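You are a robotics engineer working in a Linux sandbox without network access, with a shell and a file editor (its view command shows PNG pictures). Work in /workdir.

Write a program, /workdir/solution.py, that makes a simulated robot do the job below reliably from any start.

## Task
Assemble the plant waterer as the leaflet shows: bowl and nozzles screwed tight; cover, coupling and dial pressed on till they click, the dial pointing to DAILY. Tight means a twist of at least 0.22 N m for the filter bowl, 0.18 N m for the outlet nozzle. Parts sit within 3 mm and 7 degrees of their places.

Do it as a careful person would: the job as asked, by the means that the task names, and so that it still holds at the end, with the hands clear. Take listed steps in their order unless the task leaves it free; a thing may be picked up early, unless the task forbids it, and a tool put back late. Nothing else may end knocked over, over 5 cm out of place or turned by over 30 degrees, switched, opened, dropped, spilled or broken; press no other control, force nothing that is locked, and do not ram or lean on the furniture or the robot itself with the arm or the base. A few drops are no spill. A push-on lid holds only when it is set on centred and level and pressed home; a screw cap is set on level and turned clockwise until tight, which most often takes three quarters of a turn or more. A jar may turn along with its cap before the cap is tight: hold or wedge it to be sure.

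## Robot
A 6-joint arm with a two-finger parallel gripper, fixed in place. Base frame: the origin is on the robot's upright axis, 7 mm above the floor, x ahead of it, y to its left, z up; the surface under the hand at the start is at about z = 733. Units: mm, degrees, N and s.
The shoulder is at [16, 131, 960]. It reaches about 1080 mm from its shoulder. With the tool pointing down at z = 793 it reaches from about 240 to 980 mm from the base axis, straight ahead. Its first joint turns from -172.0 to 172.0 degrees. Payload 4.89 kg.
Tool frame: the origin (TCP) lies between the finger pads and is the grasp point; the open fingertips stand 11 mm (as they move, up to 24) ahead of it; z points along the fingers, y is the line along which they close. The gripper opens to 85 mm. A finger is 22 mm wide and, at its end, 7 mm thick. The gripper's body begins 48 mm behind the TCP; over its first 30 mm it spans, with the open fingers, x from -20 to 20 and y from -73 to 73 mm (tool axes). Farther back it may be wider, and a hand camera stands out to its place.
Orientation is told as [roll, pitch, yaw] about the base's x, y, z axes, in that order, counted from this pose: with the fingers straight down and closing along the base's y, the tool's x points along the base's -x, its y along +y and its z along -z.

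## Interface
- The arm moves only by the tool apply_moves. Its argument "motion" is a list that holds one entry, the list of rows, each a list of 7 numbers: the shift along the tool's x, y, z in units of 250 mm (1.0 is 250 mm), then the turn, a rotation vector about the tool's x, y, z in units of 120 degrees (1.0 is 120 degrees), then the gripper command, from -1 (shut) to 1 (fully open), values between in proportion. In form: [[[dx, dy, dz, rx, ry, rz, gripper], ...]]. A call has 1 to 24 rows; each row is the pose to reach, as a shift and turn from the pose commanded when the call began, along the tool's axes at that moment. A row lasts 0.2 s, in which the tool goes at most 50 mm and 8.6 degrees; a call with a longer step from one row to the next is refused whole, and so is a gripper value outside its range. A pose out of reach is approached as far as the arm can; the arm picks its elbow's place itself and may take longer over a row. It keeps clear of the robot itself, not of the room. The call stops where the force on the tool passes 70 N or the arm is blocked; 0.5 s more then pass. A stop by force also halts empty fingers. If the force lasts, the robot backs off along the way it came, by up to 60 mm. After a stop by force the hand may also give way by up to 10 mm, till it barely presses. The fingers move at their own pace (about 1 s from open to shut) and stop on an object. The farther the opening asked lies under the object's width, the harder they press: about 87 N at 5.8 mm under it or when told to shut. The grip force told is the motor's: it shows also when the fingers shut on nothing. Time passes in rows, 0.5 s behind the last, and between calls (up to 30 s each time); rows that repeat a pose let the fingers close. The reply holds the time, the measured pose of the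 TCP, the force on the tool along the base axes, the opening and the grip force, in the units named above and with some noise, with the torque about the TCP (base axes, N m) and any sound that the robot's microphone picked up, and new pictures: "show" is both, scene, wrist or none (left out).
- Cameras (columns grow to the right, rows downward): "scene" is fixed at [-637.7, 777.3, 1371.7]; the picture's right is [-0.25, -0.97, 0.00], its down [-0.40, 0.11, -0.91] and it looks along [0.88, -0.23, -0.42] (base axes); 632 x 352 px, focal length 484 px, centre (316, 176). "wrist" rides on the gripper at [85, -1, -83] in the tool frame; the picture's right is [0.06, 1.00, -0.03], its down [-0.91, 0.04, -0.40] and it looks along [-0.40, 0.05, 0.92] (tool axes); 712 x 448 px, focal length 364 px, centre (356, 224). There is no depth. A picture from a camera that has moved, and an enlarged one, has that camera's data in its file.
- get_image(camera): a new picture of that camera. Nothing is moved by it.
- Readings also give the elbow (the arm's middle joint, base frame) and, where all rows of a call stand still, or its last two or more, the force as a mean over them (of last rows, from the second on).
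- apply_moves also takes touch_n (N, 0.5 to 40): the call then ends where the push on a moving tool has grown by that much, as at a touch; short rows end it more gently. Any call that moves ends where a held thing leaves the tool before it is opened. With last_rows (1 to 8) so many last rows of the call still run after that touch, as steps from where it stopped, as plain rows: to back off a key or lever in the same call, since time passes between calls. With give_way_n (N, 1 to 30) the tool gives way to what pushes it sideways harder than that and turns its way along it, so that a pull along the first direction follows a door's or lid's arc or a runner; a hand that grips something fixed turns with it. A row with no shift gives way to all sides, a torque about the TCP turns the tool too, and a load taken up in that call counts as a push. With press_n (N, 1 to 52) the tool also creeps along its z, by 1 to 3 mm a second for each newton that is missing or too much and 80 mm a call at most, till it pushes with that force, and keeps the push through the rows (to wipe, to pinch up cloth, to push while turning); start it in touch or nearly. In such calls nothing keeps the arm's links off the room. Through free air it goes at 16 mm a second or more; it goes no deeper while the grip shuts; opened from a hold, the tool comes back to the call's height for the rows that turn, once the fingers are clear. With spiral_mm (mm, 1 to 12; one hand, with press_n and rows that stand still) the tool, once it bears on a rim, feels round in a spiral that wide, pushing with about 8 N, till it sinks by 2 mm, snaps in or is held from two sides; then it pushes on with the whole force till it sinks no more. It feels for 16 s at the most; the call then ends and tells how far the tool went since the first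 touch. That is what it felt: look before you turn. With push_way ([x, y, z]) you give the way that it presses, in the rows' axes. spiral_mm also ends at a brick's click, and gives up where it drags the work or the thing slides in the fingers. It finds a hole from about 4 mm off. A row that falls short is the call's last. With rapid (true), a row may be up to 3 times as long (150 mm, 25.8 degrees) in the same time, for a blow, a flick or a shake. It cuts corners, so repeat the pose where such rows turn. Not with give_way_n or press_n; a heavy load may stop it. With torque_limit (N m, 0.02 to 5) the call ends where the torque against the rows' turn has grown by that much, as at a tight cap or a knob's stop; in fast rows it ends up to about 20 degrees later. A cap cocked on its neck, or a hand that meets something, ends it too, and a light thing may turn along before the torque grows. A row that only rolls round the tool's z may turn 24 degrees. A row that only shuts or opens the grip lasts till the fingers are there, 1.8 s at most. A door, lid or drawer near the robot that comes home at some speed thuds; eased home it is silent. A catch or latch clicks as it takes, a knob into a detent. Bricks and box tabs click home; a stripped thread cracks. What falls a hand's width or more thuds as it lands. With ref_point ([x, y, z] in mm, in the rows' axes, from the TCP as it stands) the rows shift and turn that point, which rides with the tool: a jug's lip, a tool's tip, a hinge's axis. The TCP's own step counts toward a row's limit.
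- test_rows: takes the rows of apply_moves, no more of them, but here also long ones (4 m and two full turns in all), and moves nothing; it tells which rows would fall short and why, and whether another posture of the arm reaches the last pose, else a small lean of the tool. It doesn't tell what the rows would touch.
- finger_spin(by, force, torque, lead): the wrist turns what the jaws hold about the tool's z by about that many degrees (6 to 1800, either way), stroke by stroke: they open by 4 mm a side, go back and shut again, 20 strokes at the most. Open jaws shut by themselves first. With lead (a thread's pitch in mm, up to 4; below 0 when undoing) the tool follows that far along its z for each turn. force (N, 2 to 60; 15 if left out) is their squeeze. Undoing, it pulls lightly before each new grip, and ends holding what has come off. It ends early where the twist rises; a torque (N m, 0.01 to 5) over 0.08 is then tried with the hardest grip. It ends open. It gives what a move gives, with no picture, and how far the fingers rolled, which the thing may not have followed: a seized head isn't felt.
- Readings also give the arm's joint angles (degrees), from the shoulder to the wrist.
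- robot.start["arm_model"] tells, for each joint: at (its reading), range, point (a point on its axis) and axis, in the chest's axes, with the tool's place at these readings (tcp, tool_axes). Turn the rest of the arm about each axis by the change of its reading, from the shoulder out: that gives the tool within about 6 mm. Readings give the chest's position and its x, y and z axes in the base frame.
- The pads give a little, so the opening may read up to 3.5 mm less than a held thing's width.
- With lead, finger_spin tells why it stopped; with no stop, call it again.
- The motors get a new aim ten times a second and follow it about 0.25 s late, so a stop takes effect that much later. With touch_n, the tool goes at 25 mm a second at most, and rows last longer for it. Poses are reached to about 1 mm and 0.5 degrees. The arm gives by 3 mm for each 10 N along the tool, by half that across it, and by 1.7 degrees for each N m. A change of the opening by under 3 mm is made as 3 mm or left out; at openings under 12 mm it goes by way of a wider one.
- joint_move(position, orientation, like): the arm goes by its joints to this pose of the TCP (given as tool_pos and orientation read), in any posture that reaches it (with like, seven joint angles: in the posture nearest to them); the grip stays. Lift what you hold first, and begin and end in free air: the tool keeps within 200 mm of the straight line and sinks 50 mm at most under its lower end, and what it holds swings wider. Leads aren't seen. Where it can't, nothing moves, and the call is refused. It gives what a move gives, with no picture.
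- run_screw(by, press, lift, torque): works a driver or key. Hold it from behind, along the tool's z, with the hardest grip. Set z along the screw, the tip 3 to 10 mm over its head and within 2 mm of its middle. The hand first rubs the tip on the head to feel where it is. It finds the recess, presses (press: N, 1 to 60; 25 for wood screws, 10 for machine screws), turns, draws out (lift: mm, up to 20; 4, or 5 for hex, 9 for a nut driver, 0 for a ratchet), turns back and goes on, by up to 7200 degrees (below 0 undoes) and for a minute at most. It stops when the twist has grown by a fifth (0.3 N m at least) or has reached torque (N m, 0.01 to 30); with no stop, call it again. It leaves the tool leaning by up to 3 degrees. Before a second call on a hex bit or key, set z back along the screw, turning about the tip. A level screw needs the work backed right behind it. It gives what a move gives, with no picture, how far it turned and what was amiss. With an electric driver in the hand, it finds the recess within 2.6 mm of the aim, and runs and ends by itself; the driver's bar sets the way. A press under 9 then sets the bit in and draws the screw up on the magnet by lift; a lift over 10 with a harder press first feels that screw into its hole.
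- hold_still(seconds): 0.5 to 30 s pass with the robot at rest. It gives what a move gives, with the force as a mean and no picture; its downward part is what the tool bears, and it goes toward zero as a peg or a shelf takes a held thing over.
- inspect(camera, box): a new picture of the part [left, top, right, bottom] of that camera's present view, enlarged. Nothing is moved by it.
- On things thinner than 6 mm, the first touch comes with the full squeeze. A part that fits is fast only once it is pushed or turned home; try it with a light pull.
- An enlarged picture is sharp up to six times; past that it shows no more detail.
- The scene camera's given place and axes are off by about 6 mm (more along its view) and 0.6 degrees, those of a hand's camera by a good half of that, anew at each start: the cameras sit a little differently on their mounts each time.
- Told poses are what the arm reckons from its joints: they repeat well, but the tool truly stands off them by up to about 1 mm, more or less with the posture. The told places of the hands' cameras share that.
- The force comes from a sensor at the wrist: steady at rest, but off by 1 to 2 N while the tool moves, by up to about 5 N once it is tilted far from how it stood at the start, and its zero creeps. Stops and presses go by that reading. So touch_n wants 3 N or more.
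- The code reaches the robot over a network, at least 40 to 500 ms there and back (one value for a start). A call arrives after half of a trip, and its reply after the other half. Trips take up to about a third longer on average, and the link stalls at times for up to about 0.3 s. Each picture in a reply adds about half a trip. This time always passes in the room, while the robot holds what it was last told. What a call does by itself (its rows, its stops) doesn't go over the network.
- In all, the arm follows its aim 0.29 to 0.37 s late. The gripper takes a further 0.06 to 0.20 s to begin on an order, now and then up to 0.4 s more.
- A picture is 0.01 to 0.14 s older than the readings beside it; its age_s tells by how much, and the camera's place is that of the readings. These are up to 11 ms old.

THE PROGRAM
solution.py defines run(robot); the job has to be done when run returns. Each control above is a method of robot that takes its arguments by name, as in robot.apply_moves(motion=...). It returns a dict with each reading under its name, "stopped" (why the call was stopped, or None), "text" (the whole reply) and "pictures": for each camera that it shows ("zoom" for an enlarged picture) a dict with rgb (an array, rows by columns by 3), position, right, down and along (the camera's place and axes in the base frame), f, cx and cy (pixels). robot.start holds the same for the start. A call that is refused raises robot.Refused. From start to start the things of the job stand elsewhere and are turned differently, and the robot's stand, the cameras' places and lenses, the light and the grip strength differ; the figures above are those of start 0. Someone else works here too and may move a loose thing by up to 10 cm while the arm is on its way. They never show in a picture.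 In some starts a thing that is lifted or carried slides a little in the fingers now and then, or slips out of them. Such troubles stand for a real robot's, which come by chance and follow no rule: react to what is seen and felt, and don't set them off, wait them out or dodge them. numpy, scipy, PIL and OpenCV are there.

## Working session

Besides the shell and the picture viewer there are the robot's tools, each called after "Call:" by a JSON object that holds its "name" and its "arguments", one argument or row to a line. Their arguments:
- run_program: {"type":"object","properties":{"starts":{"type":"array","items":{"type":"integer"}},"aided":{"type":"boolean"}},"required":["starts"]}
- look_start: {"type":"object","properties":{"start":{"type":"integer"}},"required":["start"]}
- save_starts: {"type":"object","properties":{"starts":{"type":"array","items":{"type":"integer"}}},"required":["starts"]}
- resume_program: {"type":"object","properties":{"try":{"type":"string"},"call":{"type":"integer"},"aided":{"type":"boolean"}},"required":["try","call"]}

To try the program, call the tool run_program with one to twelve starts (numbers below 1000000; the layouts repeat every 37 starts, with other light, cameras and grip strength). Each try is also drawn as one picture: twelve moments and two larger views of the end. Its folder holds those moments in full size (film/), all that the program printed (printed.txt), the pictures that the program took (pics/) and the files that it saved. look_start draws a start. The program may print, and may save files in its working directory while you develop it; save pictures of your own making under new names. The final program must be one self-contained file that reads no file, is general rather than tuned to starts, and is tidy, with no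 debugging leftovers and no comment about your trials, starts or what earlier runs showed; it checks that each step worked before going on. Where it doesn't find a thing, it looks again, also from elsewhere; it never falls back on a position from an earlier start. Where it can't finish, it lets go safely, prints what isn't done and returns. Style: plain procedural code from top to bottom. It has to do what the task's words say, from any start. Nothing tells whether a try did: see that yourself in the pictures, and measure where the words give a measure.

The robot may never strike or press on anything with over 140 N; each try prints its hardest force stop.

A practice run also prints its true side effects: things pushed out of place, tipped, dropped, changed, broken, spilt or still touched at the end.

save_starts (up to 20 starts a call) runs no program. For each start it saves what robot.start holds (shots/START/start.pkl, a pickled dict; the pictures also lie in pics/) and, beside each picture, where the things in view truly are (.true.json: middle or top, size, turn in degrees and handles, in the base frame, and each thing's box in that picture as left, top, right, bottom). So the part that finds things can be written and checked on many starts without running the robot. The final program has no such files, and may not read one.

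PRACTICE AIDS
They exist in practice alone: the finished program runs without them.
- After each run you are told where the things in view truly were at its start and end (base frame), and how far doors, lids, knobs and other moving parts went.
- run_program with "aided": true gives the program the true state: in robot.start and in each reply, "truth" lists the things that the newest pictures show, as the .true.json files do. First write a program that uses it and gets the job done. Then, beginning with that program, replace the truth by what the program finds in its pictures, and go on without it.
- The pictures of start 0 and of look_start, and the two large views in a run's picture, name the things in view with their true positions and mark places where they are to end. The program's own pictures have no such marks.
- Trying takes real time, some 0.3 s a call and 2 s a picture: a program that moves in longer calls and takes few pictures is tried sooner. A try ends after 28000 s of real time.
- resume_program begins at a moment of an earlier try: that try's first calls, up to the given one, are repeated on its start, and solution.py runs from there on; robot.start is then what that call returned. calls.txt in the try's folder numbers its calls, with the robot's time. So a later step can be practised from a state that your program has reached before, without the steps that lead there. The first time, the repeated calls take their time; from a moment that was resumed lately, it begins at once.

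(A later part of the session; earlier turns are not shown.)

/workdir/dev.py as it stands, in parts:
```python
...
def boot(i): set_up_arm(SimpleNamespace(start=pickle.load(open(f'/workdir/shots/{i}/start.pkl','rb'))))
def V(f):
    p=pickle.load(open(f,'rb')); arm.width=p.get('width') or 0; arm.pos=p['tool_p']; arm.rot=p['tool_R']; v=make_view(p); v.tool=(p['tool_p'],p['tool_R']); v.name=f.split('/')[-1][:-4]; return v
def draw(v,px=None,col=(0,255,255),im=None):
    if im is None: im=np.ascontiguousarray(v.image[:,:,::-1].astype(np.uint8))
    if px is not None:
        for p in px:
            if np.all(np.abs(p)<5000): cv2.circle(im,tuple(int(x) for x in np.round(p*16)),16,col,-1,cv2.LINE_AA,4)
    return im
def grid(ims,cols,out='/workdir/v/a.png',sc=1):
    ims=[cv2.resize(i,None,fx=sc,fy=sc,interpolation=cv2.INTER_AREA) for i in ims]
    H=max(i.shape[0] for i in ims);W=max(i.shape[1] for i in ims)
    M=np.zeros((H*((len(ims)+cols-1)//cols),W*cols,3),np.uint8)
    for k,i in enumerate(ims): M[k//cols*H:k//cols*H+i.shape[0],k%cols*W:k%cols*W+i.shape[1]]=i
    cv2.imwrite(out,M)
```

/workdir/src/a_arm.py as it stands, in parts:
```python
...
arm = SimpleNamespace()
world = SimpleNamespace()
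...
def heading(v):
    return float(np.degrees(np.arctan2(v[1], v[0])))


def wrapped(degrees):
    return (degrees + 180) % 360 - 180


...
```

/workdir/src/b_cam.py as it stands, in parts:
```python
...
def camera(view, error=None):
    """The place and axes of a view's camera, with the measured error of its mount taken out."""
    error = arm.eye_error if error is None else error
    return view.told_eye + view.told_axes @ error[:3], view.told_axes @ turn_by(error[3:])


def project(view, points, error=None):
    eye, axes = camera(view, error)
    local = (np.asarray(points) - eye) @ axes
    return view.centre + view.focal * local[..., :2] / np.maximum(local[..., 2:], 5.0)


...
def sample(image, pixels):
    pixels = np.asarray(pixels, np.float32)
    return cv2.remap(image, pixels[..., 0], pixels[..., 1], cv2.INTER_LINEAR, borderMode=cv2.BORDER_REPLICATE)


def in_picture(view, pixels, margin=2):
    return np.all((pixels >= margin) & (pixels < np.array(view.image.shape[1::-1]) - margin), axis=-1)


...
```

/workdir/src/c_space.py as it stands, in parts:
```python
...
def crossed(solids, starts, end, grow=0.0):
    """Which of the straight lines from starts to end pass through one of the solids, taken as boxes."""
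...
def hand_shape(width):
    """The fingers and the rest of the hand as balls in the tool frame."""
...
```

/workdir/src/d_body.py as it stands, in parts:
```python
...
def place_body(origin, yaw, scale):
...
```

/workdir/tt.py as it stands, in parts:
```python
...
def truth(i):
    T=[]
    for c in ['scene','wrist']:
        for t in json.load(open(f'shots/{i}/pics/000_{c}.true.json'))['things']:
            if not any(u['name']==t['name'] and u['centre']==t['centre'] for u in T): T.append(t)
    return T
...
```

```bash
cd /workdir && cat src/c_space.py src/d_body.py src/x_log.py src/x4.py dev.py tt.py mont.py
```

```text
# ---------------------------------------------------------------- keeping clear

def block(origin, axes, xs, ys, zs, scale=1.0, colour=None):
    """A box that spans these ranges in a frame."""
    spans = np.array([xs, ys, zs], float) * scale
    return SimpleNamespace(centre=origin + axes @ spans.mean(axis=1), axes=axes, is_round=False, colour=colour,
                           half=np.abs(spans[:, 1] - spans[:, 0]) / 2)


def post(origin, axes, x, radius, zs, scale=1.0, colour=None):
    """A cylinder along a frame's z."""
    solid = block(origin, axes, (x - radius, x + radius), (-radius, radius), zs, scale, colour)
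    solid.is_round = True
    return solid


def corners(solid, grow=0.0):
    signs = np.array([[x, y, z] for x in (-1, 1) for y in (-1, 1) for z in (-1, 1)], float)
    if solid.is_round:
        signs = np.vstack([circle(UP * z, 1.0, 12)[:, :3] for z in (-1, 1)])
    return solid.centre + (signs * (solid.half + grow)) @ solid.axes.T


def distance_to(solid, points):
    local = np.abs((points - solid.centre) @ solid.axes)
    if solid.is_round:
        local[..., :2] = np.hypot(local[..., :1], local[..., 1:2]) * [1, 0]
    beyond = local - solid.half
    return np.linalg.norm(np.maximum(beyond, 0), axis=-1) + np.minimum(beyond.max(axis=-1), 0)


def gap_between(balls, solids, enough=30.0):
    """The smallest gap between balls (x, y, z, radius) and solids, up to enough."""
    if not solids or not len(balls):
        return enough
    middle = balls[:, :3].mean(axis=0)
    spread = np.max(np.linalg.norm(balls[:, :3] - middle, axis=1) + balls[:, 3])
    bounds = (np.linalg.norm([solid.centre - middle for solid in solids], axis=1) - spread
              - np.linalg.norm([solid.half for solid in solids], axis=1))
    for index in np.argsort(bounds):
        if bounds[index] >= enough or enough < 0:
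            break
        enough = min(enough, np.min(distance_to(solids[index], balls[:, :3]) - balls[:, 3]))
    return enough


def crossed(solids, starts, end, grow=0.0):
    """Which of the straight lines from starts to end pass through one of the solids, taken as boxes."""
    hit = np.zeros(len(starts), bool)
    for solid in solids:
        a = (starts - solid.centre) @ solid.axes
        way = (end - solid.centre) @ solid.axes - a + 1e-9
        low, high = (-solid.half - grow - a) / way, (solid.half + grow - a) / way
        hit |= np.maximum(np.minimum(low, high).max(axis=1), 0) < np.minimum(np.maximum(low, high).min(axis=1), 1)
    return hit


def tip_length(width):
    """How far the fingertips stand ahead of the TCP at this opening."""
    return float(np.sqrt(57.15 ** 2 - (width / 2 - 4.9) ** 2) - 32.3)


def ball_grid(xs, ys, zs, radius=0.0):
    return np.array([[x, y, z, radius] for x in xs for y in ys for z in zs], float)


@cache
def hand_shape(width):
    """The fingers and the rest of the hand as balls in the tool frame."""
    out, tip = width / 2, tip_length(width)
    finger = np.vstack([
        ball_grid(np.linspace(-11, 11, 7), (out, out + 7), tip - np.array([0, 4, 8, 14, 22, 30, 38])),
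        ball_grid((-7.5, 0, 7.5), (out + 13.3,), tip - np.array([6.5, 12, 18, 26, 34, 41]))])
    links = [ball_grid((-7, 7), (out + 7, out + 16), (tip - 47,), 8)]
    for share in np.linspace(0, 1, 5):
        y, z = (1 - share) * np.array([out + 24, tip - 52]) + share * np.array([56 + width / 12, -68 - width / 4])
        links.append(ball_grid((-12, 0, 12), (y,), (z,), 9))
    links = np.vstack(links + [ball_grid((0,), (0, 20), (-70, -88), 23)])
    lens = arm.eye + arm.eye_axes @ (arm.eye_error[:3] + [0, 0, -14])
    mirror = [1, -1, 1, 1]
    return (np.vstack([finger, finger * mirror]),
            np.vstack([links, links * mirror, ball_grid((0,), (0,), (-118, -145, -175, -205), 42), [[*lens, 26]]]))


def placed(balls, pos, rot):
    return np.column_stack([pos + balls[:, :3] @ rot.T, balls[:, 3]])


def arm_balls(pos, rot, joints):
    """The wrist and the forearm as balls."""
    pivot, bearing, axis = wrist_axes(pos, rot[:, 2])
    knuckle = pivot + arm.wrist * axis
    end = knuckle - arm.side * level(bearing + 90)
    elbow = arm.upper * turn(level(bearing + 90), joints[1]) @ UP
    spots = [pivot, pivot - 25 * rot[:, 2], (pivot + knuckle) / 2, knuckle + 20 * axis, (knuckle + end) / 2]
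    spots += [end + share * (elbow - end) for share in np.linspace(0, 1, 7)]
    return np.column_stack([arm.root + spots, np.full(len(spots), 52.0)])


def finger_blocks(pos, rot, width):
    out, tip = width / 2, tip_length(width)
    return [block(pos, rot, (-x, x), (side * out, side * (out + y)), (tip - back, tip - front))
            for side in (-1, 1) for x, y, back, front in ((11, 7, 38, 0), (7.5, 13.3, 45, 6), (15, 14, 50, 36),
                                                          (20, 34, 110, 43), (20, 60, 110, 68))]


def obstacles(but=None):
    """Everything on the table that the hand has to keep off, as solids."""
    things = [thing for thing in world.loose + world.fitted if thing is not but]
    return world.body + world.scenery + [solid for thing in things for solid in solids_of(thing)]


def room_at(pos, rot, width, solids, load=None):
    """The gap that the fingers, with their load, and the rest of the robot have at a tool pose."""
    joints = joints_for(pos, rot)
    if joints is None:
        return -1.0, -1.0
    fingers, hand = hand_shape(round(width))
    rest = placed(hand, pos, rot), arm_balls(pos, rot, joints)
    rest_gap = min(30.0, *(np.min(balls[:, 2] - balls[:, 3]) - world.table for balls in rest))
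    for balls in rest:
        rest_gap = gap_between(balls, solids, rest_gap)
    if rest_gap < 0:
        return -1.0, -1.0
    fingers = placed(fingers if load is None else np.vstack([fingers, load]), pos, rot)
    return gap_between(fingers, solids), rest_gap


def within_reach(pos, rot):
    """The position, drawn toward the robot as far as the arm needs."""
    for share in np.linspace(0, 0.3, 16):
        nearer = pos + share * (at_height(arm.root, pos[2]) - pos)
        if joints_for(nearer, rot) is not None:
            return nearer
    return pos


def way_is_free(stops, width):
    solids, load = obstacles(), load_balls()
    ends = [(pos, room_at(pos, rot, width, solids, load)) for pos, rot in (stops[0], stops[-1])]
    for start, end in zip(stops, stops[1:]):
        for pos, rot in poses_between(start, end, 14.0):
            wanted = np.min([np.maximum(gaps, 0) - 1.5 + 0.05 * np.linalg.norm(pos - at) for at, gaps in ends], axis=0)
            if joints_for(pos, rot) is None or np.any(room_at(pos, rot, width, solids, load) < np.minimum(wanted, 9)):
                return False
    return True


def plan_way(pos, rot):
    """The stops of the lowest free way to a pose: up, across and down."""
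    start, end = (arm.pos, arm.rot), (pos, rot)
    lowest = max(arm.pos[2], pos[2])
    for by_the_middle in (False, True):
        for z in lowest + np.array([0, 20, 45, 75, 110, 160, 220]):
            high = [(within_reach(at_height(p, z), r), r) for p, r in (start, end)]
            if by_the_middle:
                middle = at_height(arm.root, z) + 560 * level(heading(arm.pos + pos - 2 * arm.root))
                high = [high[0], (middle, arm.rot), (middle, hand_down(heading(middle))), (middle, rot), high[1]]
            if way_is_free([start, *high, end], arm.width):
                return [*high, end]
    return None


def travel(pos, rot):
    stops = plan_way(pos, rot)
    if stops is None:
        raise Setback("no free way to the next pose")
    for stop in stops:
        if np.linalg.norm(stop[0] - arm.pos) > 2.5 or np.linalg.norm(turn_vector(arm.rot.T @ stop[1])) > 1.5:
            reply = move(*stop, step=25.0 if arm.load or stop[0][2] < world.table + 130 else 40.0)
            if reply["stopped"]:
                raise Setback("the arm was stopped on its way: " + reply["stopped"])


def hand_down(yaw):
    return turn(UP, yaw) @ FINGERS_DOWN


def set_opening(width):
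    arm.opening = float(np.clip(width, 0, 85))
    return send([(arm.pos, arm.rot)] * 3)


# ---------------------------------------------------------------- looking

def viewpoint(point, ray, distance, yaw=None):
    """The tool pose from which the camera sees a point along a ray, clear of the fingers."""
    rot = hand_down(heading(point - arm.root) if yaw is None else yaw)
    rot = swing(rot @ unit([-0.33, 0, 1]), ray) @ rot
    return point - distance * unit(ray) - rot @ arm.eye, rot


def slanted(yaw, slant):
    """The direction that leaves straight down by slant degrees toward a heading."""
    return np.sin(np.radians(slant)) * level(yaw) - np.cos(np.radians(slant)) * UP


def take_view(point=None, span=None):
    """A picture of the wrist camera: all of it, or enlarged so that its height spans so many mm round a point."""
    if point is None:
        return make_view(arm.robot.get_image(camera="wrist")["pictures"]["wrist"])
    local = arm.eye_axes.T @ (arm.rot.T @ (point - arm.pos) - arm.eye) - arm.eye_error[:3]
    size = span * arm.focal * np.linalg.norm(local) / local[2] ** 2
    half = np.clip(size / arm.frame[1], 1 / 6, 0.95) * arm.frame / 2
    middle = np.clip(arm.frame / 2 + arm.focal * local[:2] / local[2], half, arm.frame - half)
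    box = [int(round(x)) for x in (*(middle - half), *(middle + half))]
    return make_view(arm.robot.inspect(camera="wrist", box=box)["pictures"]["zoom"])


# ---------------------------------------------------------------- the waterer's body and the camera's mount

def rectangle(xs, ys, z, count):
    points = [(xs[0], ys[0], z), (xs[1], ys[0], z), (xs[1], ys[1], z), (xs[0], ys[1], z)]
    return np.vstack([line(points[k], points[k - 1], count) for k in range(4)])


@cache
def body_edges(rough):
    """The holes and stud tops of the body; for a rough fit also its outline, battery box and colour marks."""
    rounds = [(x, 52.2, 5.5) for x in OUTLETS] + [(x, 70, 7.5) for x in BATTERY_HOLES]
    rounds += [(DIAL_X, 40, 9.05), (DIAL_X, 50.2, 3), (FILTER_X, 61.2, 7.5), (INLET_X, 65.2, 6)]
    edges = [circle(np.array([x, 0, z]), radius, 24) for x, z, radius in rounds]
    if rough:
        edges += [rectangle((-27.5, 27.5), (-15, 15), 70, 8), rectangle(BODY_X, (-35, 35), 37, 24)]
        edges += [rectangle((x - 14.5, x + 14.5), (-30, -21), 38, 4) for x in OUTLETS]
    return np.vstack(edges)


def pad_edges(width):
    """The edges of the light strips on the finger pads that face the camera."""
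    near, far = tip_length(width) - 8, tip_length(width) - 37.7
    edges = []
    for side in (-1, 1):
        inner, outer = side * (width / 2 + 1.57), side * (width / 2 + 6.68)
        edges += [line((11, y, near), (11, y, far), 40) for y in (inner, outer)]
        edges += [line((11, inner, far), (11, outer, far), 30)]
    return np.vstack(edges)


def moved_edges(edges, origin, axes, scale=1.0):
    return np.hstack([origin + scale * edges[:, :3] @ axes.T, edges[:, 3:] @ axes.T])


def body_outline(numbers, view, rough=False):
    """numbers: the body's origin, heading and scale, then the error of the camera's mount."""
    if hasattr(view, "pads"):
        edges, distance = view.pads, 115
    else:
        edges = moved_edges(body_edges(rough), numbers[:3], turn(UP, numbers[3]), numbers[4])
        distance = (numbers[2] + 55 - view.told_eye[2]) / view.told_axes[2, 2]
    pixels, normals = edge_pixels(view, edges, numbers[5:])
    return pixels, normals, np.ones(len(pixels), bool), view.focal / distance


def rough_body_outline(numbers, view):
    return body_outline(numbers, view, rough=True)


def green_bar(view):
    """The middle, heading and length of the longest green bar in a view."""
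    image = cv2.GaussianBlur(view.image, (0, 0), 1) + 8
    rows, columns = np.indices(image.shape[:2])
    spots = on_level(view, np.stack([columns, rows], axis=-1), ROUGH_TABLE_Z + 38)
    away = np.linalg.norm(spots[..., :2] - arm.pos[:2], axis=-1)
    red, green, blue = np.moveaxis(np.log(image / np.median(image[away < max(250, away.min() + 50)], axis=0)), 2, 0)
    mask = (green - (red + blue) / 2 > 0.08) & (green - red > 0.1) & (green > -1.1) & (away < 650)
    count, labels, stats, _ = cv2.connectedComponentsWithStats(mask.astype(np.uint8))
    best = (None, 0.0, 0.0)
    for label in np.flatnonzero(stats[1:, 4] > 300) + 1:
        middle, (a, b), angle = cv2.minAreaRect(spots[labels == label][:, :2].astype(np.float32))
        if max(a, b) > max(best[2], 1.8 * min(a, b)) and 45 < min(a, b) < 125:
            best = (at_height(middle, ROUGH_TABLE_Z + 38), angle + 90 * (a < b), max(a, b))
    return best


def look_from_above(point, ray):
    """A view from as high as the arm gets, for use while the table's things are not known."""
    for distance in (430, 400, 370, 340):
        pos, rot = viewpoint(point, ray, distance)
        if joints_for(pos, rot) is not None:
            break
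    move(within_reach(pos, rot), rot)
    return take_view()


def find_body():
    """The body's origin, heading and scale, roughly, and the view that shows it."""
    under = at_height(arm.pos, ROUGH_TABLE_Z + 38)
    hints = sorted((green_bar(make_view(p)) for p in arm.robot.start["pictures"].values()), key=lambda bar: -bar[2])
    places = [bar[0] for bar in hints if bar[2]] + [under] + [turn(UP, a) @ under for a in (-25, 25, -50, 50)]
    for place in places:
        for _ in range(3):
            view = look_from_above(place, slanted(heading(place), 12))
            place, yaw, length = green_bar(view)
            if place is None:
                break
            if not 380 < length < 520:
                continue
            fits = []
            for way in (yaw, yaw + 180):
                scale = length / (BODY_X[1] - BODY_X[0])
                origin = place - scale * (np.mean(BODY_X) * level(way) + 37 * UP)
                fits.append(fit_edges(rough_body_outline, [*origin, way, scale, *[0] * 6],
                                      [8, 8, 10, 2, 0.03, *[0.003] * 6], [view], (8, 6, 4, 2)))
            numbers, share = max(fits, key=lambda fit: fit[1])
            if share > 0.65:
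                return numbers, view
    raise Setback("the waterer's body is not to be seen")


def measure_body():
    """Measures the body and the error of the camera's mount together, from all round."""
    numbers, first = find_body()
    doubt = np.array([8, 8, 10, 2, 0.03, 3, 3, 5, 0.3, 0.3, 0.3])
    along, middle = numbers[3], numbers[:3] + 40 * UP + 65 * level(numbers[3])
    facing = min((along + 90, along - 90), key=lambda yaw: abs(wrapped(yaw - heading(middle))))
    wide = [first, look_from_above(middle, slanted(facing + 50, 25))]
    numbers, _ = fit_edges(rough_body_outline, numbers, doubt * ([1] * 5 + [0.01] * 6), wide, (6, 4, 2))
    pads = []
    for opening in (14, 41):
        set_opening(opening)
        pads.append(take_view(arm.pos + 5 * arm.rot[:, 2], 45 + opening / 2))
        pads[-1].pads = moved_edges(pad_edges(arm.width), arm.pos, arm.rot)
    set_opening(85)
    close, upright = [], []
    for x, yaw, lean in ((15, 0, 15), (15, 0, 0), (15, 0, -25), (15, 55, 0), (15, 120, 0), (15, 75, -25),
                         (15, -55, 0), (15, -120, 0), (15, -75, -25), (-95, -70, 0), (-95, 70, 0),
                         (188, 40, 0), (188, -40, 0)):
        point = numbers[:3] + numbers[4] * (x * level(numbers[3]) + 52 * UP)
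        pos, rot = viewpoint(point, slanted(facing + yaw, 18.3 - lean), 215, facing + yaw)
        if joints_for(pos, rot) is None:
            continue
        move(pos, rot)
        close.append(take_view(point, 115))
        upright += close[-1:] * (lean == 0)
        numbers, _ = fit_edges(rough_body_outline, numbers, doubt, wide + close, (6, 3, 1.5))
    numbers, _ = fit_edges(body_outline, numbers, doubt, close + pads, (1.2, 0.8, 0.5))
    numbers, share = fit_edges(body_outline, numbers, doubt * ([1] * 5 + [0.001] * 6), upright, (0.6, 0.5))
    if share < 0.6:
        raise Setback("the waterer's body could not be measured")
    arm.eye_error = numbers[5:]
    hand_shape.cache_clear()
    place_body(numbers[:3], numbers[3], numbers[4])


def place_body(origin, yaw, scale):
    axes = turn(UP, yaw)
    world.origin, world.axes, world.scale, world.table = origin, axes, scale, origin[2]
    world.body = [
        block(origin, axes, (-170, 310), (-50, 50), (0, 12), scale, "wood"),
        block(origin, axes, BODY_X, (-35, 35), (12, 38), scale, "green"),
        block(origin, axes, (-31, 31), (-19, 19), (38, 56), scale),
        block(origin, axes, (-27.5, 27.5), (-15.5, 15.5), (56, 70), scale),
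        post(origin, axes, INLET_X, 12, (38, 43), scale), post(origin, axes, INLET_X, 7.5, (43, 65), scale),
        post(origin, axes, FILTER_X, 15.5, (38, 50), scale), post(origin, axes, FILTER_X, 9, (50, 61), scale),
        post(origin, axes, DIAL_X, 9, (38, 40), scale), post(origin, axes, DIAL_X, 4, (40, 50), scale),
        *(post(origin, axes, x, 8.5, (38, 52), scale) for x in OUTLETS)]


def on_body(x, y, z):
    return world.origin + world.scale * world.axes @ [x, y, z]

import pickle, time
_tv=take_view
_n=[0]
def take_view(point=None,span=None):
    v=_tv(point,span); _n[0]+=1; v.name=f'v{_n[0]:03}'
    d=dict(rgb=v.image.astype(np.uint8),f=v.focal,cx=v.centre[0]+.5,cy=v.centre[1]+.5,position=v.told_eye,right=v.told_axes[:,0],down=v.told_axes[:,1],along=v.told_axes[:,2],tool_p=arm.pos,tool_R=arm.rot,width=arm.width,
       world=dict(vars(world)),load=arm.load,eye_error=arm.eye_error,point=point,span=span)
    pickle.dump(d,open(v.name+'.pkl','wb')); return v
def run(robot):
    set_up_arm(robot); t=time.process_time()
    measure_body(); print(world.origin.round(2),round(heading(world.axes[:,0]),3),round(world.scale,4),arm.eye_error.round(2),_n[0],round(time.process_time()-t))
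    move(arm.pos+UP*100)
    facing=heading(world.axes[:,1])
    for x,y in [(370,-150),(70,-150),(-230,-150),(-230,150),(70,150),(370,150)]:
        P=on_body(x,y,0); ok=False
        for sl in (18,25,32,40):
            pos,rot=viewpoint(P,slanted(heading(P-arm.root) if sl>18 else facing,sl),410,facing)
            if joints_for(pos,rot) is not None: ok=True; break
        if ok: move(pos,rot); take_view()
        print(sl,end=' ')
import pickle,glob,sys,time,json,re
import numpy as np
np.set_printoptions(precision=2,suppress=True,linewidth=170)
for f in sorted(glob.glob('/workdir/src/[a-w]_*.py')): exec(compile(open(f).read(),f,'exec'))
def boot(i): set_up_arm(SimpleNamespace(start=pickle.load(open(f'/workdir/shots/{i}/start.pkl','rb'))))
def V(f):
    p=pickle.load(open(f,'rb')); arm.width=p.get('width') or 0; arm.pos=p['tool_p']; arm.rot=p['tool_R']; v=make_view(p); v.tool=(p['tool_p'],p['tool_R']); v.name=f.split('/')[-1][:-4]; return v
def draw(v,px=None,col=(0,255,255),im=None):
    if im is None: im=np.ascontiguousarray(v.image[:,:,::-1].astype(np.uint8))
    if px is not None:
        for p in px:
            if np.all(np.abs(p)<5000): cv2.circle(im,tuple(int(x) for x in np.round(p*16)),16,col,-1,cv2.LINE_AA,4)
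    return im
def grid(ims,cols,out='/workdir/v/a.png',sc=1):
    ims=[cv2.resize(i,None,fx=sc,fy=sc,interpolation=cv2.INTER_AREA) for i in ims]
    H=max(i.shape[0] for i in ims);W=max(i.shape[1] for i in ims)
    M=np.zeros((H*((len(ims)+cols-1)//cols),W*cols,3),np.uint8)
    for k,i in enumerate(ims): M[k//cols*H:k//cols*H+i.shape[0],k%cols*W:k%cols*W+i.shape[1]]=i
    cv2.imwrite(out,M)
import json,sys
def truth(i):
    T=[]
    for c in ['scene','wrist']:
        for t in json.load(open(f'shots/{i}/pics/000_{c}.true.json'))['things']:
            if not any(u['name']==t['name'] and u['centre']==t['centre'] for u in T): T.append(t)
    return T
if __name__=='__main__':
    from collections import defaultdict
    D=defaultdict(list)
    for i in range(int(sys.argv[1])):
        for t in truth(i): D[t['name']].append((i,t))
    for n in D:
        print(n)
        print('   '+' | '.join(f"{i}:{[int(x) for x in t['size']]} t{t['tilt']}" for i,t in D[n]))
import sys,numpy as np,cv2
out,cols=sys.argv[1],int(sys.argv[2]); fs=sys.argv[3:]
sc=1.0
if fs[0].replace('.','').isdigit(): sc=float(fs[0]); fs=fs[1:]
ims=[cv2.imread(f) for f in fs]
ims=[cv2.resize(i,None,fx=sc,fy=sc,interpolation=cv2.INTER_AREA if sc<1 else cv2.INTER_CUBIC) for i in ims]
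H=max(i.shape[0] for i in ims);W=max(i.shape[1] for i in ims)
M=np.zeros((H*((len(ims)+cols-1)//cols),W*cols,3),np.uint8)
for k,i in enumerate(ims):
    cv2.putText(i,fs[k].split('/')[-1][:-4],(3,12),0,0.4,(0,255,255),1)
    M[k//cols*H:k//cols*H+i.shape[0],k%cols*W:k%cols*W+i.shape[1]]=i
cv2.imwrite(out,M)
```

```bash
cd /workdir && cat > t8.py <<'E'
exec(open('dev.py').read())
for i in (0,):
    boot(i)
    fs=sorted(glob.glob(f'runs/007_start{i}/v*.pkl'))[-6:]
    grid([draw(V(f)) for f in fs],2)
E
python t8.py; ls runs runs/004_start0 | head -80; cat shots/0/pics/000_scene.true.json | head -c 1500; nproc; free -g
```

```text
runs:
002_start1
003_start0
004_start0
005_start0
005_start1
005_start10
005_start11
005_start2
005_start3
005_start4
005_start5
005_start6
005_start7
005_start8
005_start9
006_start3
007_start0
007_start1
007_start10
007_start11
007_start2
007_start3
007_start4
007_start5
007_start6
007_start7
007_start8
007_start9

runs/004_start0:
bat0.pkl
bat0.png
bat1.pkl
bat1.png
bat10.pkl
bat10.png
bat11.pkl
bat11.png
bat12.pkl
bat12.png
bat2.pkl
bat2.png
bowl0.pkl
bowl0.png
bowl1.pkl
bowl1.png
bowl2.pkl
bowl2.png
box0.pkl
box0.png
box1.pkl
box1.png
box2.pkl
box2.png
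calls.txt
coup0.pkl
coup0.png
coup1.pkl
coup1.png
coup2.pkl
coup2.png
cov0.pkl
cov0.png
cov1.pkl
cov1.png
cov2.pkl
cov2.png
dial0.pkl
dial0.png
dial1.pkl
dial1.png
dial2.pkl
dial2.png
dl0.pkl
dl0.png
dl1.pkl
dl1.png
dl2.pkl
dl2.png
{"time_s": 0.0, "things": [{"name": "filter seal", "centre": [412.0, 618.0, 754.0], "size": [41.0, 41.0, 5.0], "yaw": -49.0, "tilt": 0, "foot_top_z": [752.0, 757.0], "box": [266, 217, 283, 227]}, {"name": "filter screen", "centre": [948.0, 225.0, 758.0], "size": [24.0, 24.0, 49.0], "yaw": 31.0, "tilt": 0, "foot_top_z": [733.0, 782.0], "box": [352, 128, 359, 142]}, {"name": "timer battery", "centre": [293.0, 435.0, 758.0], "size": [14.0, 14.0, 49.0], "yaw": 11.0, "tilt": 0, "foot_top_z": [733.0, 782.0], "box": [356, 226, 363, 246]}, {"name": "timer battery", "centre": [347.0, 700.0, 764.0], "size": [14.0, 14.0, 49.0], "yaw": -49.0, "tilt": 180, "foot_top_z": [739.0, 788.0], "box": [241, 226, 248, 241]}, {"name": "blue dripper", "centre": [508.0, 395.0, 743.0], "size": [15.0, 15.0, 21.0], "yaw": -148.0, "tilt": 0, "foot_top_z": [733.0, 754.0], "box": [345, 194, 350, 202]}, {"name": "red dripper", "centre": [548.0, 693.0, 743.0], "size": [15.0, 15.0, 21.0], "yaw": 65.0, "tilt": 0, "foot_top_z": [733.0, 754.0], "box": [236, 200, 241, 208]}, {"name": "yellow dripper", "centre": [633.0, 476.0, 743.0], "size": [15.0, 15.0, 21.0], "yaw": -7.0, "tilt": 0, "foot_top_z": [733.0, 754.0]}, {"name": "white dripper", "centre": [517.0, 778.0, 743.0], "size": [15.0, 15.0, 21.0], "yaw": -15.0, "tilt": 0, "foot_top_z": [733.0, 754.0], "box": [204, 209, 210, 218]}, {"name": "filter bowl", "centre": [886.0, 282.0, 754.0], "size": [41.0, 41.0, 66.0], "yaw": -28.0, "tilt": 90, "foot_top_z": [733.0,2
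               total        used        free      shared  buff/cache   available
Mem:               3           0           2           0           0           3
Swap:              0           0           0
```

View /workdir/v/a.png

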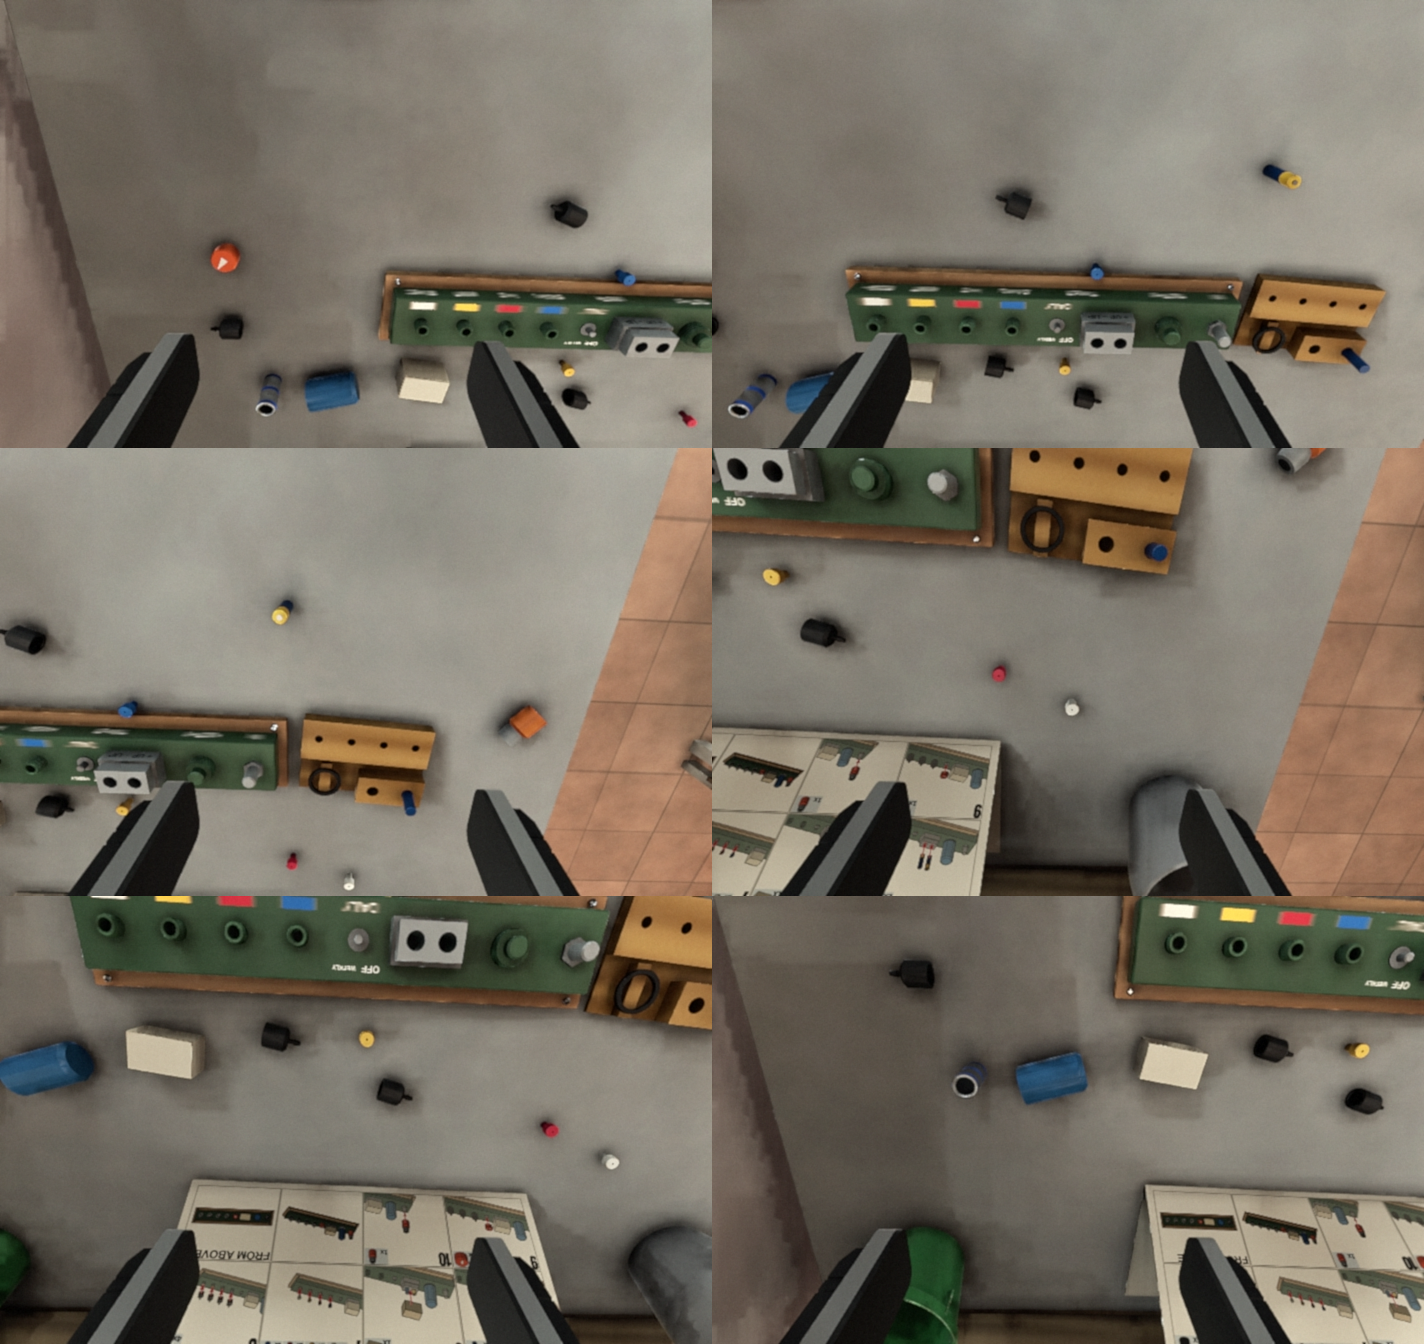

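```bash
cd /workdir && cat src/x3.py | head -60; cat runs/006_start3/printed.txt | tail -30; ls runs/004_start0/*.png | xargs -n1 basename | tr '\n' ' '; cd runs/004_start0; python ../../mont.py ../../v/a.png 4 0.5 bowl0.png bowl1.png coup0.png coup1.png noz0.png noz1.png scr0.png scr1.png seal0.png seal1.png dial0.png cov1.png
```

```text
import pickle
def hand_down(yaw,pitch=0): return turn(UP,yaw)@turn([0,1,0],pitch)@FINGERS_DOWN
def keep(name,pic):
    pic=dict(pic); pic.update(tool_p=arm.pos,tool_R=arm.rot,width=arm.width)
    pickle.dump(pic,open(f'{name}.pkl','wb')); cv2.imwrite(f'{name}.png',pic['rgb'][:,:,::-1]); return pic
def snap(name): return keep(name,arm.robot.get_image(camera='wrist')['pictures']['wrist'])
def zat(name,P,w):
    d=(arm.rot@arm.eye_axes).T@(P-arm.pos-arm.rot@arm.eye); u,v=arm.frame/2+arm.focal*d[:2]/d[2]
    h=min(356,max(w*arm.focal/d[2],712/6)/2); u=np.clip(u,h,712-h); v=np.clip(v,h*.63,448-h*.63)
    return keep(name,arm.robot.inspect(camera='wrist',box=[int(b) for b in [u-h,v-h*.629,u+h,v+h*.629]])['pictures']['zoom'])
def eye_to(C,R):
    while joints_for(C-R@arm.eye,R) is None and C[2]>900: C=C-UP*10
    if joints_for(C-R@arm.eye,R) is None: return False
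    r=move(C-R@arm.eye,R); e=arm.pos-(C-R@arm.eye); a=arm.pos.copy(); take_reading(arm.robot.hold_still(seconds=0.5))
    world.log.append((np.linalg.norm(e),np.linalg.norm(arm.pos-a),np.linalg.norm(turn_vector(R.T@arm.rot))))
    return True
def run(robot):
    set_up_arm(robot); world.log=[]
    sc=robot.start['pictures']['scene']; P=np.array([330,520,1120.]); a=heading(P-sc['position'])
    k=0
    for dy,w in [(90,30),(180,30),(180,85),(180,10),(0,50)]:
        arm.opening=w; move(P,hand_down(a+dy+(0 if dy!=180 else 0))); send([(arm.pos,arm.rot)]*6)
        for nm,c,h in [('h',P+UP*65,75),('w',P+UP*190,170)][:2 if k<1 else 1]:
            d=c-sc['position']; u=316+sc['f']*(d@sc['right'])/(d@sc['along']); v=176+sc['f']*(d@sc['down'])/(d@sc['along'])
            if k==0 and nm=='h': print(u,v)
        break
    P=np.array([420,420,880.]); a=heading(P-sc['position'])
    for k,(dy,w) in enumerate([(90,30),(180,30),(180,85),(180,10),(0,50)]):
        arm.opening=w; move(P,hand_down(a+dy)); send([(arm.pos,arm.rot)]*6)
        c=P+UP*75; d=c-sc['position']; u=316+sc['f']*(d@sc['right'])/(d@sc['along']); v=176+sc['f']*(d@sc['down'])/(d@sc['along']); h=70
        keep(f'hand{k}',robot.inspect(camera='scene',box=[int(x) for x in (u-h*1.4,max(0,v-h),u+h*1.4,v+h)])['pictures']['zoom'])
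    move([520,380,900],hand_down(40)@turn([1,0,0],-75))
    keep('armside',robot.get_image(camera='scene')['pictures']['scene'])
    for w in [0,14,25,41,60]:
        arm.opening=w; move([350,350,775],hand_down(45)); send([(arm.pos,arm.rot)]*5)
        r=move([350,350,752],step=1.1,touch_n=4)
        print(w,arm.width,arm.pos[2],arm.force,r['stopped'])
        if w==0: print(r['text'])
        take_reading(robot.hold_still(seconds=0.5)); print('   ',arm.pos[2],arm.force)
        for j in range(4 if w==0 else 0):
            send([(arm.pos+UP*.7,arm.rot)]*3); print('     ',arm.pos[2],arm.force[2])
    move([350,350,875])
366.91532562158864 -33.72900737787285
0 0.0 762.0 [-0.6 -0.3  1.2] stopped in row 15: the force on the tool changed by as much as was asked; the commanded pose now lies on the row's line, as far along as the tool got
t: 43.7
tool_pos: [350.1, 349.5, 762.0]
orientation: [-0.3, -0.1, 45.4]
contact_force: [-0.6, -0.3, 1.2]
torque: [0.02, -0.06, 0.01]
gripper_width: 0.0
grip_force: 49.4
joint angles: [33.3, 21.9, 0.0, 131.6, 153.6, 90.2, -12.1]
elbow: [189.2, 93.0, 1354.2]
joints allow a turn about the tool's z of: [180.0, -160.0]
chest position: [-0.1, -0.0, 960.1]
chest axes: [[1.0, 0.0, 0.0], [0.0, 1.0, 0.0], [0.0, 0.0, 1.0]]
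stopped in row 15: the force on the tool changed by as much as was asked; the commanded pose now lies on the row's line, as far along as the tool got
    762.0 [-0.7 -0.2  0.4]
      762.7 0.7
      762.7 0.7
      763.7 0.4
      764.8 -0.5
14 14.0 762.0 [ 0.  -0.2  0.6] stopped in row 15: the force on the tool changed by as much as was asked; the commanded pose now lies on the row's line, as far along as the tool got
    762.0 [-0.2 -0.2  0.1]
25 24.8 761.8 [0.  0.3 0.3] stopped in row 15: the force on the tool changed by as much as was asked; the commanded pose now lies on the row's line, as far along as the tool got
    761.8 [-0.4  0.1  0.5]
41 40.8 760.1 [-0.3  0.6  0.3] stopped in row 16: the force on the tool changed by as much as was asked; the commanded pose now lies on the row's line, as far along as the tool got
    760.1 [-0.2  0.3  0. ]
60 60.0 756.8 [-0.6 -0.6  0.7] stopped in row 19: the force on the tool changed by as much as was asked; the commanded pose now lies on the row's line, as far along as the tool got
    756.9 [-0.3  0.   0.5]
bat0.png bat1.png bat10.png bat11.png bat12.png bat2.png bowl0.png bowl1.png bowl2.png box0.png box1.png box2.png coup0.png coup1.png coup2.png cov0.png cov1.png cov2.png dial0.png dial1.png dial2.png dl0.png dl1.png dl2.png drip0.png drip1.png drip2.png film.png filt0.png filt1.png filt2.png inl0.png inl1.png inl2.png leaf.png leaf00.png leaf01.png leaf02.png leaf03.png leaf10.png leaf11.png leaf12.png leaf13.png leaf20.png leaf21.png leaf22.png leaf23.png noz0.png noz1.png noz2.png out0.png out1.png out2.png rack0.png rack1.png rack2.png scr0.png scr1.png scr2.png [ WARN:0@0.049] global loadsave.cpp:275 findDecoder imread_('seal0.png'): can't open/read file: check file path/integrity
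[ WARN:0@0.049] global loadsave.cpp:275 findDecoder imread_('seal1.png'): can't open/read file: check file path/integrity
Traceback (most recent call last):
  File "/workdir/runs/004_start0/../../mont.py", line 6, in <module>
    ims=[cv2.resize(i,None,fx=sc,fy=sc,interpolation=cv2.INTER_AREA if sc<1 else cv2.INTER_CUBIC) for i in ims]
         ~~~~~~~~~~^^^^^^^^^^^^^^^^^^^^^^^^^^^^^^^^^^^^^^^^^^^^^^^^^^^^^^^^^^^^^^^^^^^^^^^^^^^^^^
cv2.error: OpenCV(4.12.0) /io/opencv/modules/imgproc/src/resize.cpp:4208: error: (-215:Assertion failed) !ssize.empty() in function 'resize'
```

```bash
cd /workdir/runs/004_start0; python ../../mont.py ../../v/a.png 4 0.55 bowl0.png bowl1.png coup0.png coup1.png noz0.png noz1.png scr1.png drip1.png rack0.png rack1.png dial0.png cov1.png; cd ../006_start3; python ../../mont.py ../../v/b.png 3 0.8 hand0.png hand1.png hand2.png
```

```text
(no output)
```

View /workdir/v/a.png

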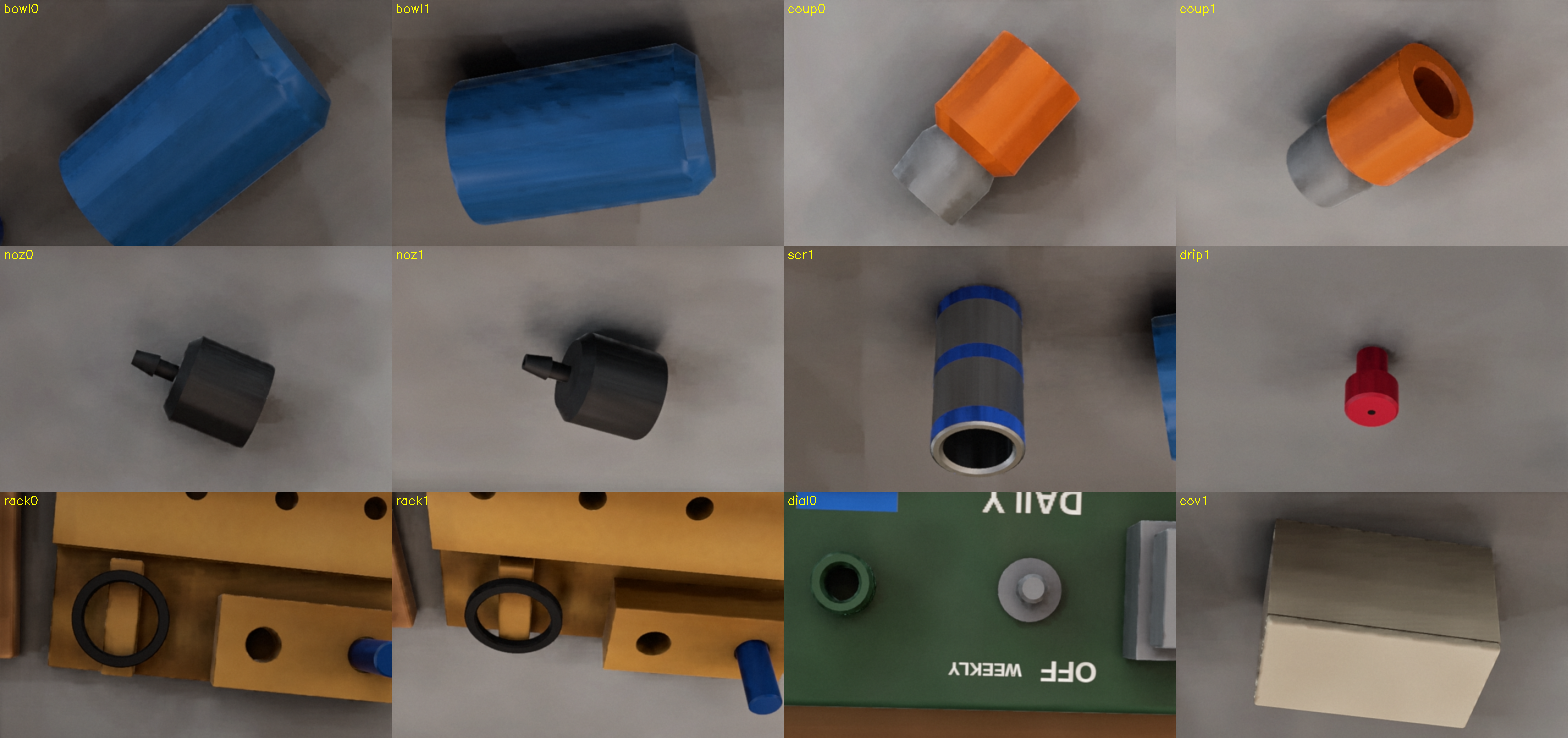

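View /workdir/v/b.png

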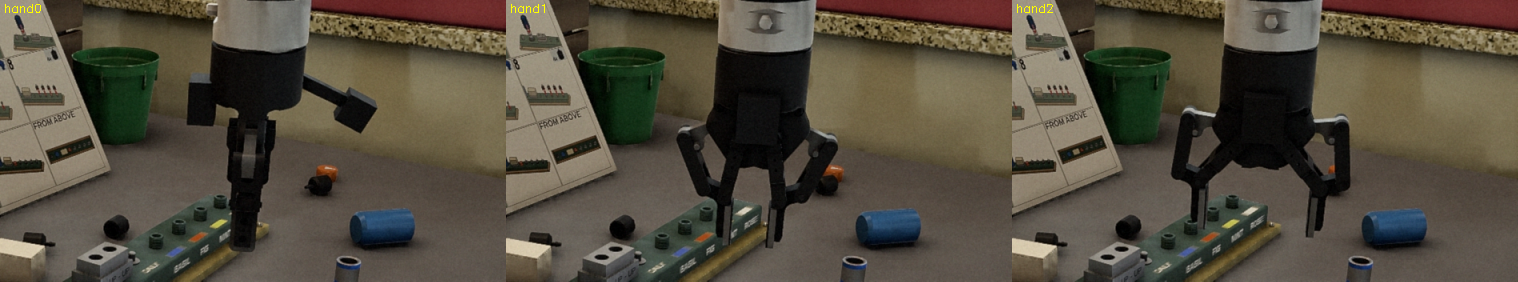

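```bash
cd /workdir && cat >> dev.py <<'E'
from tt import truth
def load_world(f):
    p=pickle.load(open(f,'rb')); vars(world).clear(); vars(world).update(p['world']); arm.eye_error=p['eye_error']; hand_shape.cache_clear(); return p
def survey_views(i):
    boot(i); fs=sorted(glob.glob(f'/workdir/runs/007_start{i}/v*.pkl'))[-6:]
    load_world(fs[-1]); place_body(world.origin,heading(world.axes[:,0]),world.scale); return [V(f) for f in fs]
def to_body(p): return world.axes.T@(np.array(p)-world.origin)
E
cat > t8.py <<'E'
exec(open('dev.py').read())
ims=[]
for i in range(12):
    vs=survey_views(i)
    X,Y=np.meshgrid(np.arange(-600,750,2.6),np.arange(560,-400,-2.6))
    P=world.origin+np.stack([X,Y,0*X],-1)@world.axes.T
    best=np.full(X.shape,1e9); M=np.zeros(X.shape+(3,))
    for v in vs:
        px=project(v,P); eye=camera(v)[0]
        ok=in_picture(v,px)&~crossed(v.fingers,P.reshape(-1,3),eye,1.5).reshape(X.shape)
        d=np.linalg.norm(P-eye,axis=-1); u=ok&(d<best); best[u]=d[u]; M[u]=sample(v.image,px)[u]
    im=np.ascontiguousarray(M[:,:,::-1].astype(np.uint8)); cv2.putText(im,str(i),(5,20),0,.7,(0,255,255),2); ims.append(im)
    print(i,[(t['name'],to_body(t['centre']).round().tolist(),t['size'],round(wrapped(t['yaw']-heading(world.axes[:,0])))) for t in truth(i) if not re.search('dripper|nozzle|batt|filter|dial|coupl',t['name'])])
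grid(ims,3)
E
python t8.py
```

```text
0 []
1 []
2 []
3 []
4 []
5 []
6 []
7 []
8 []
9 []
10 [('parts block', [-347.0, 40.0, 12.0], [149.0, 102.0, 24.0], 5)]
11 []
```

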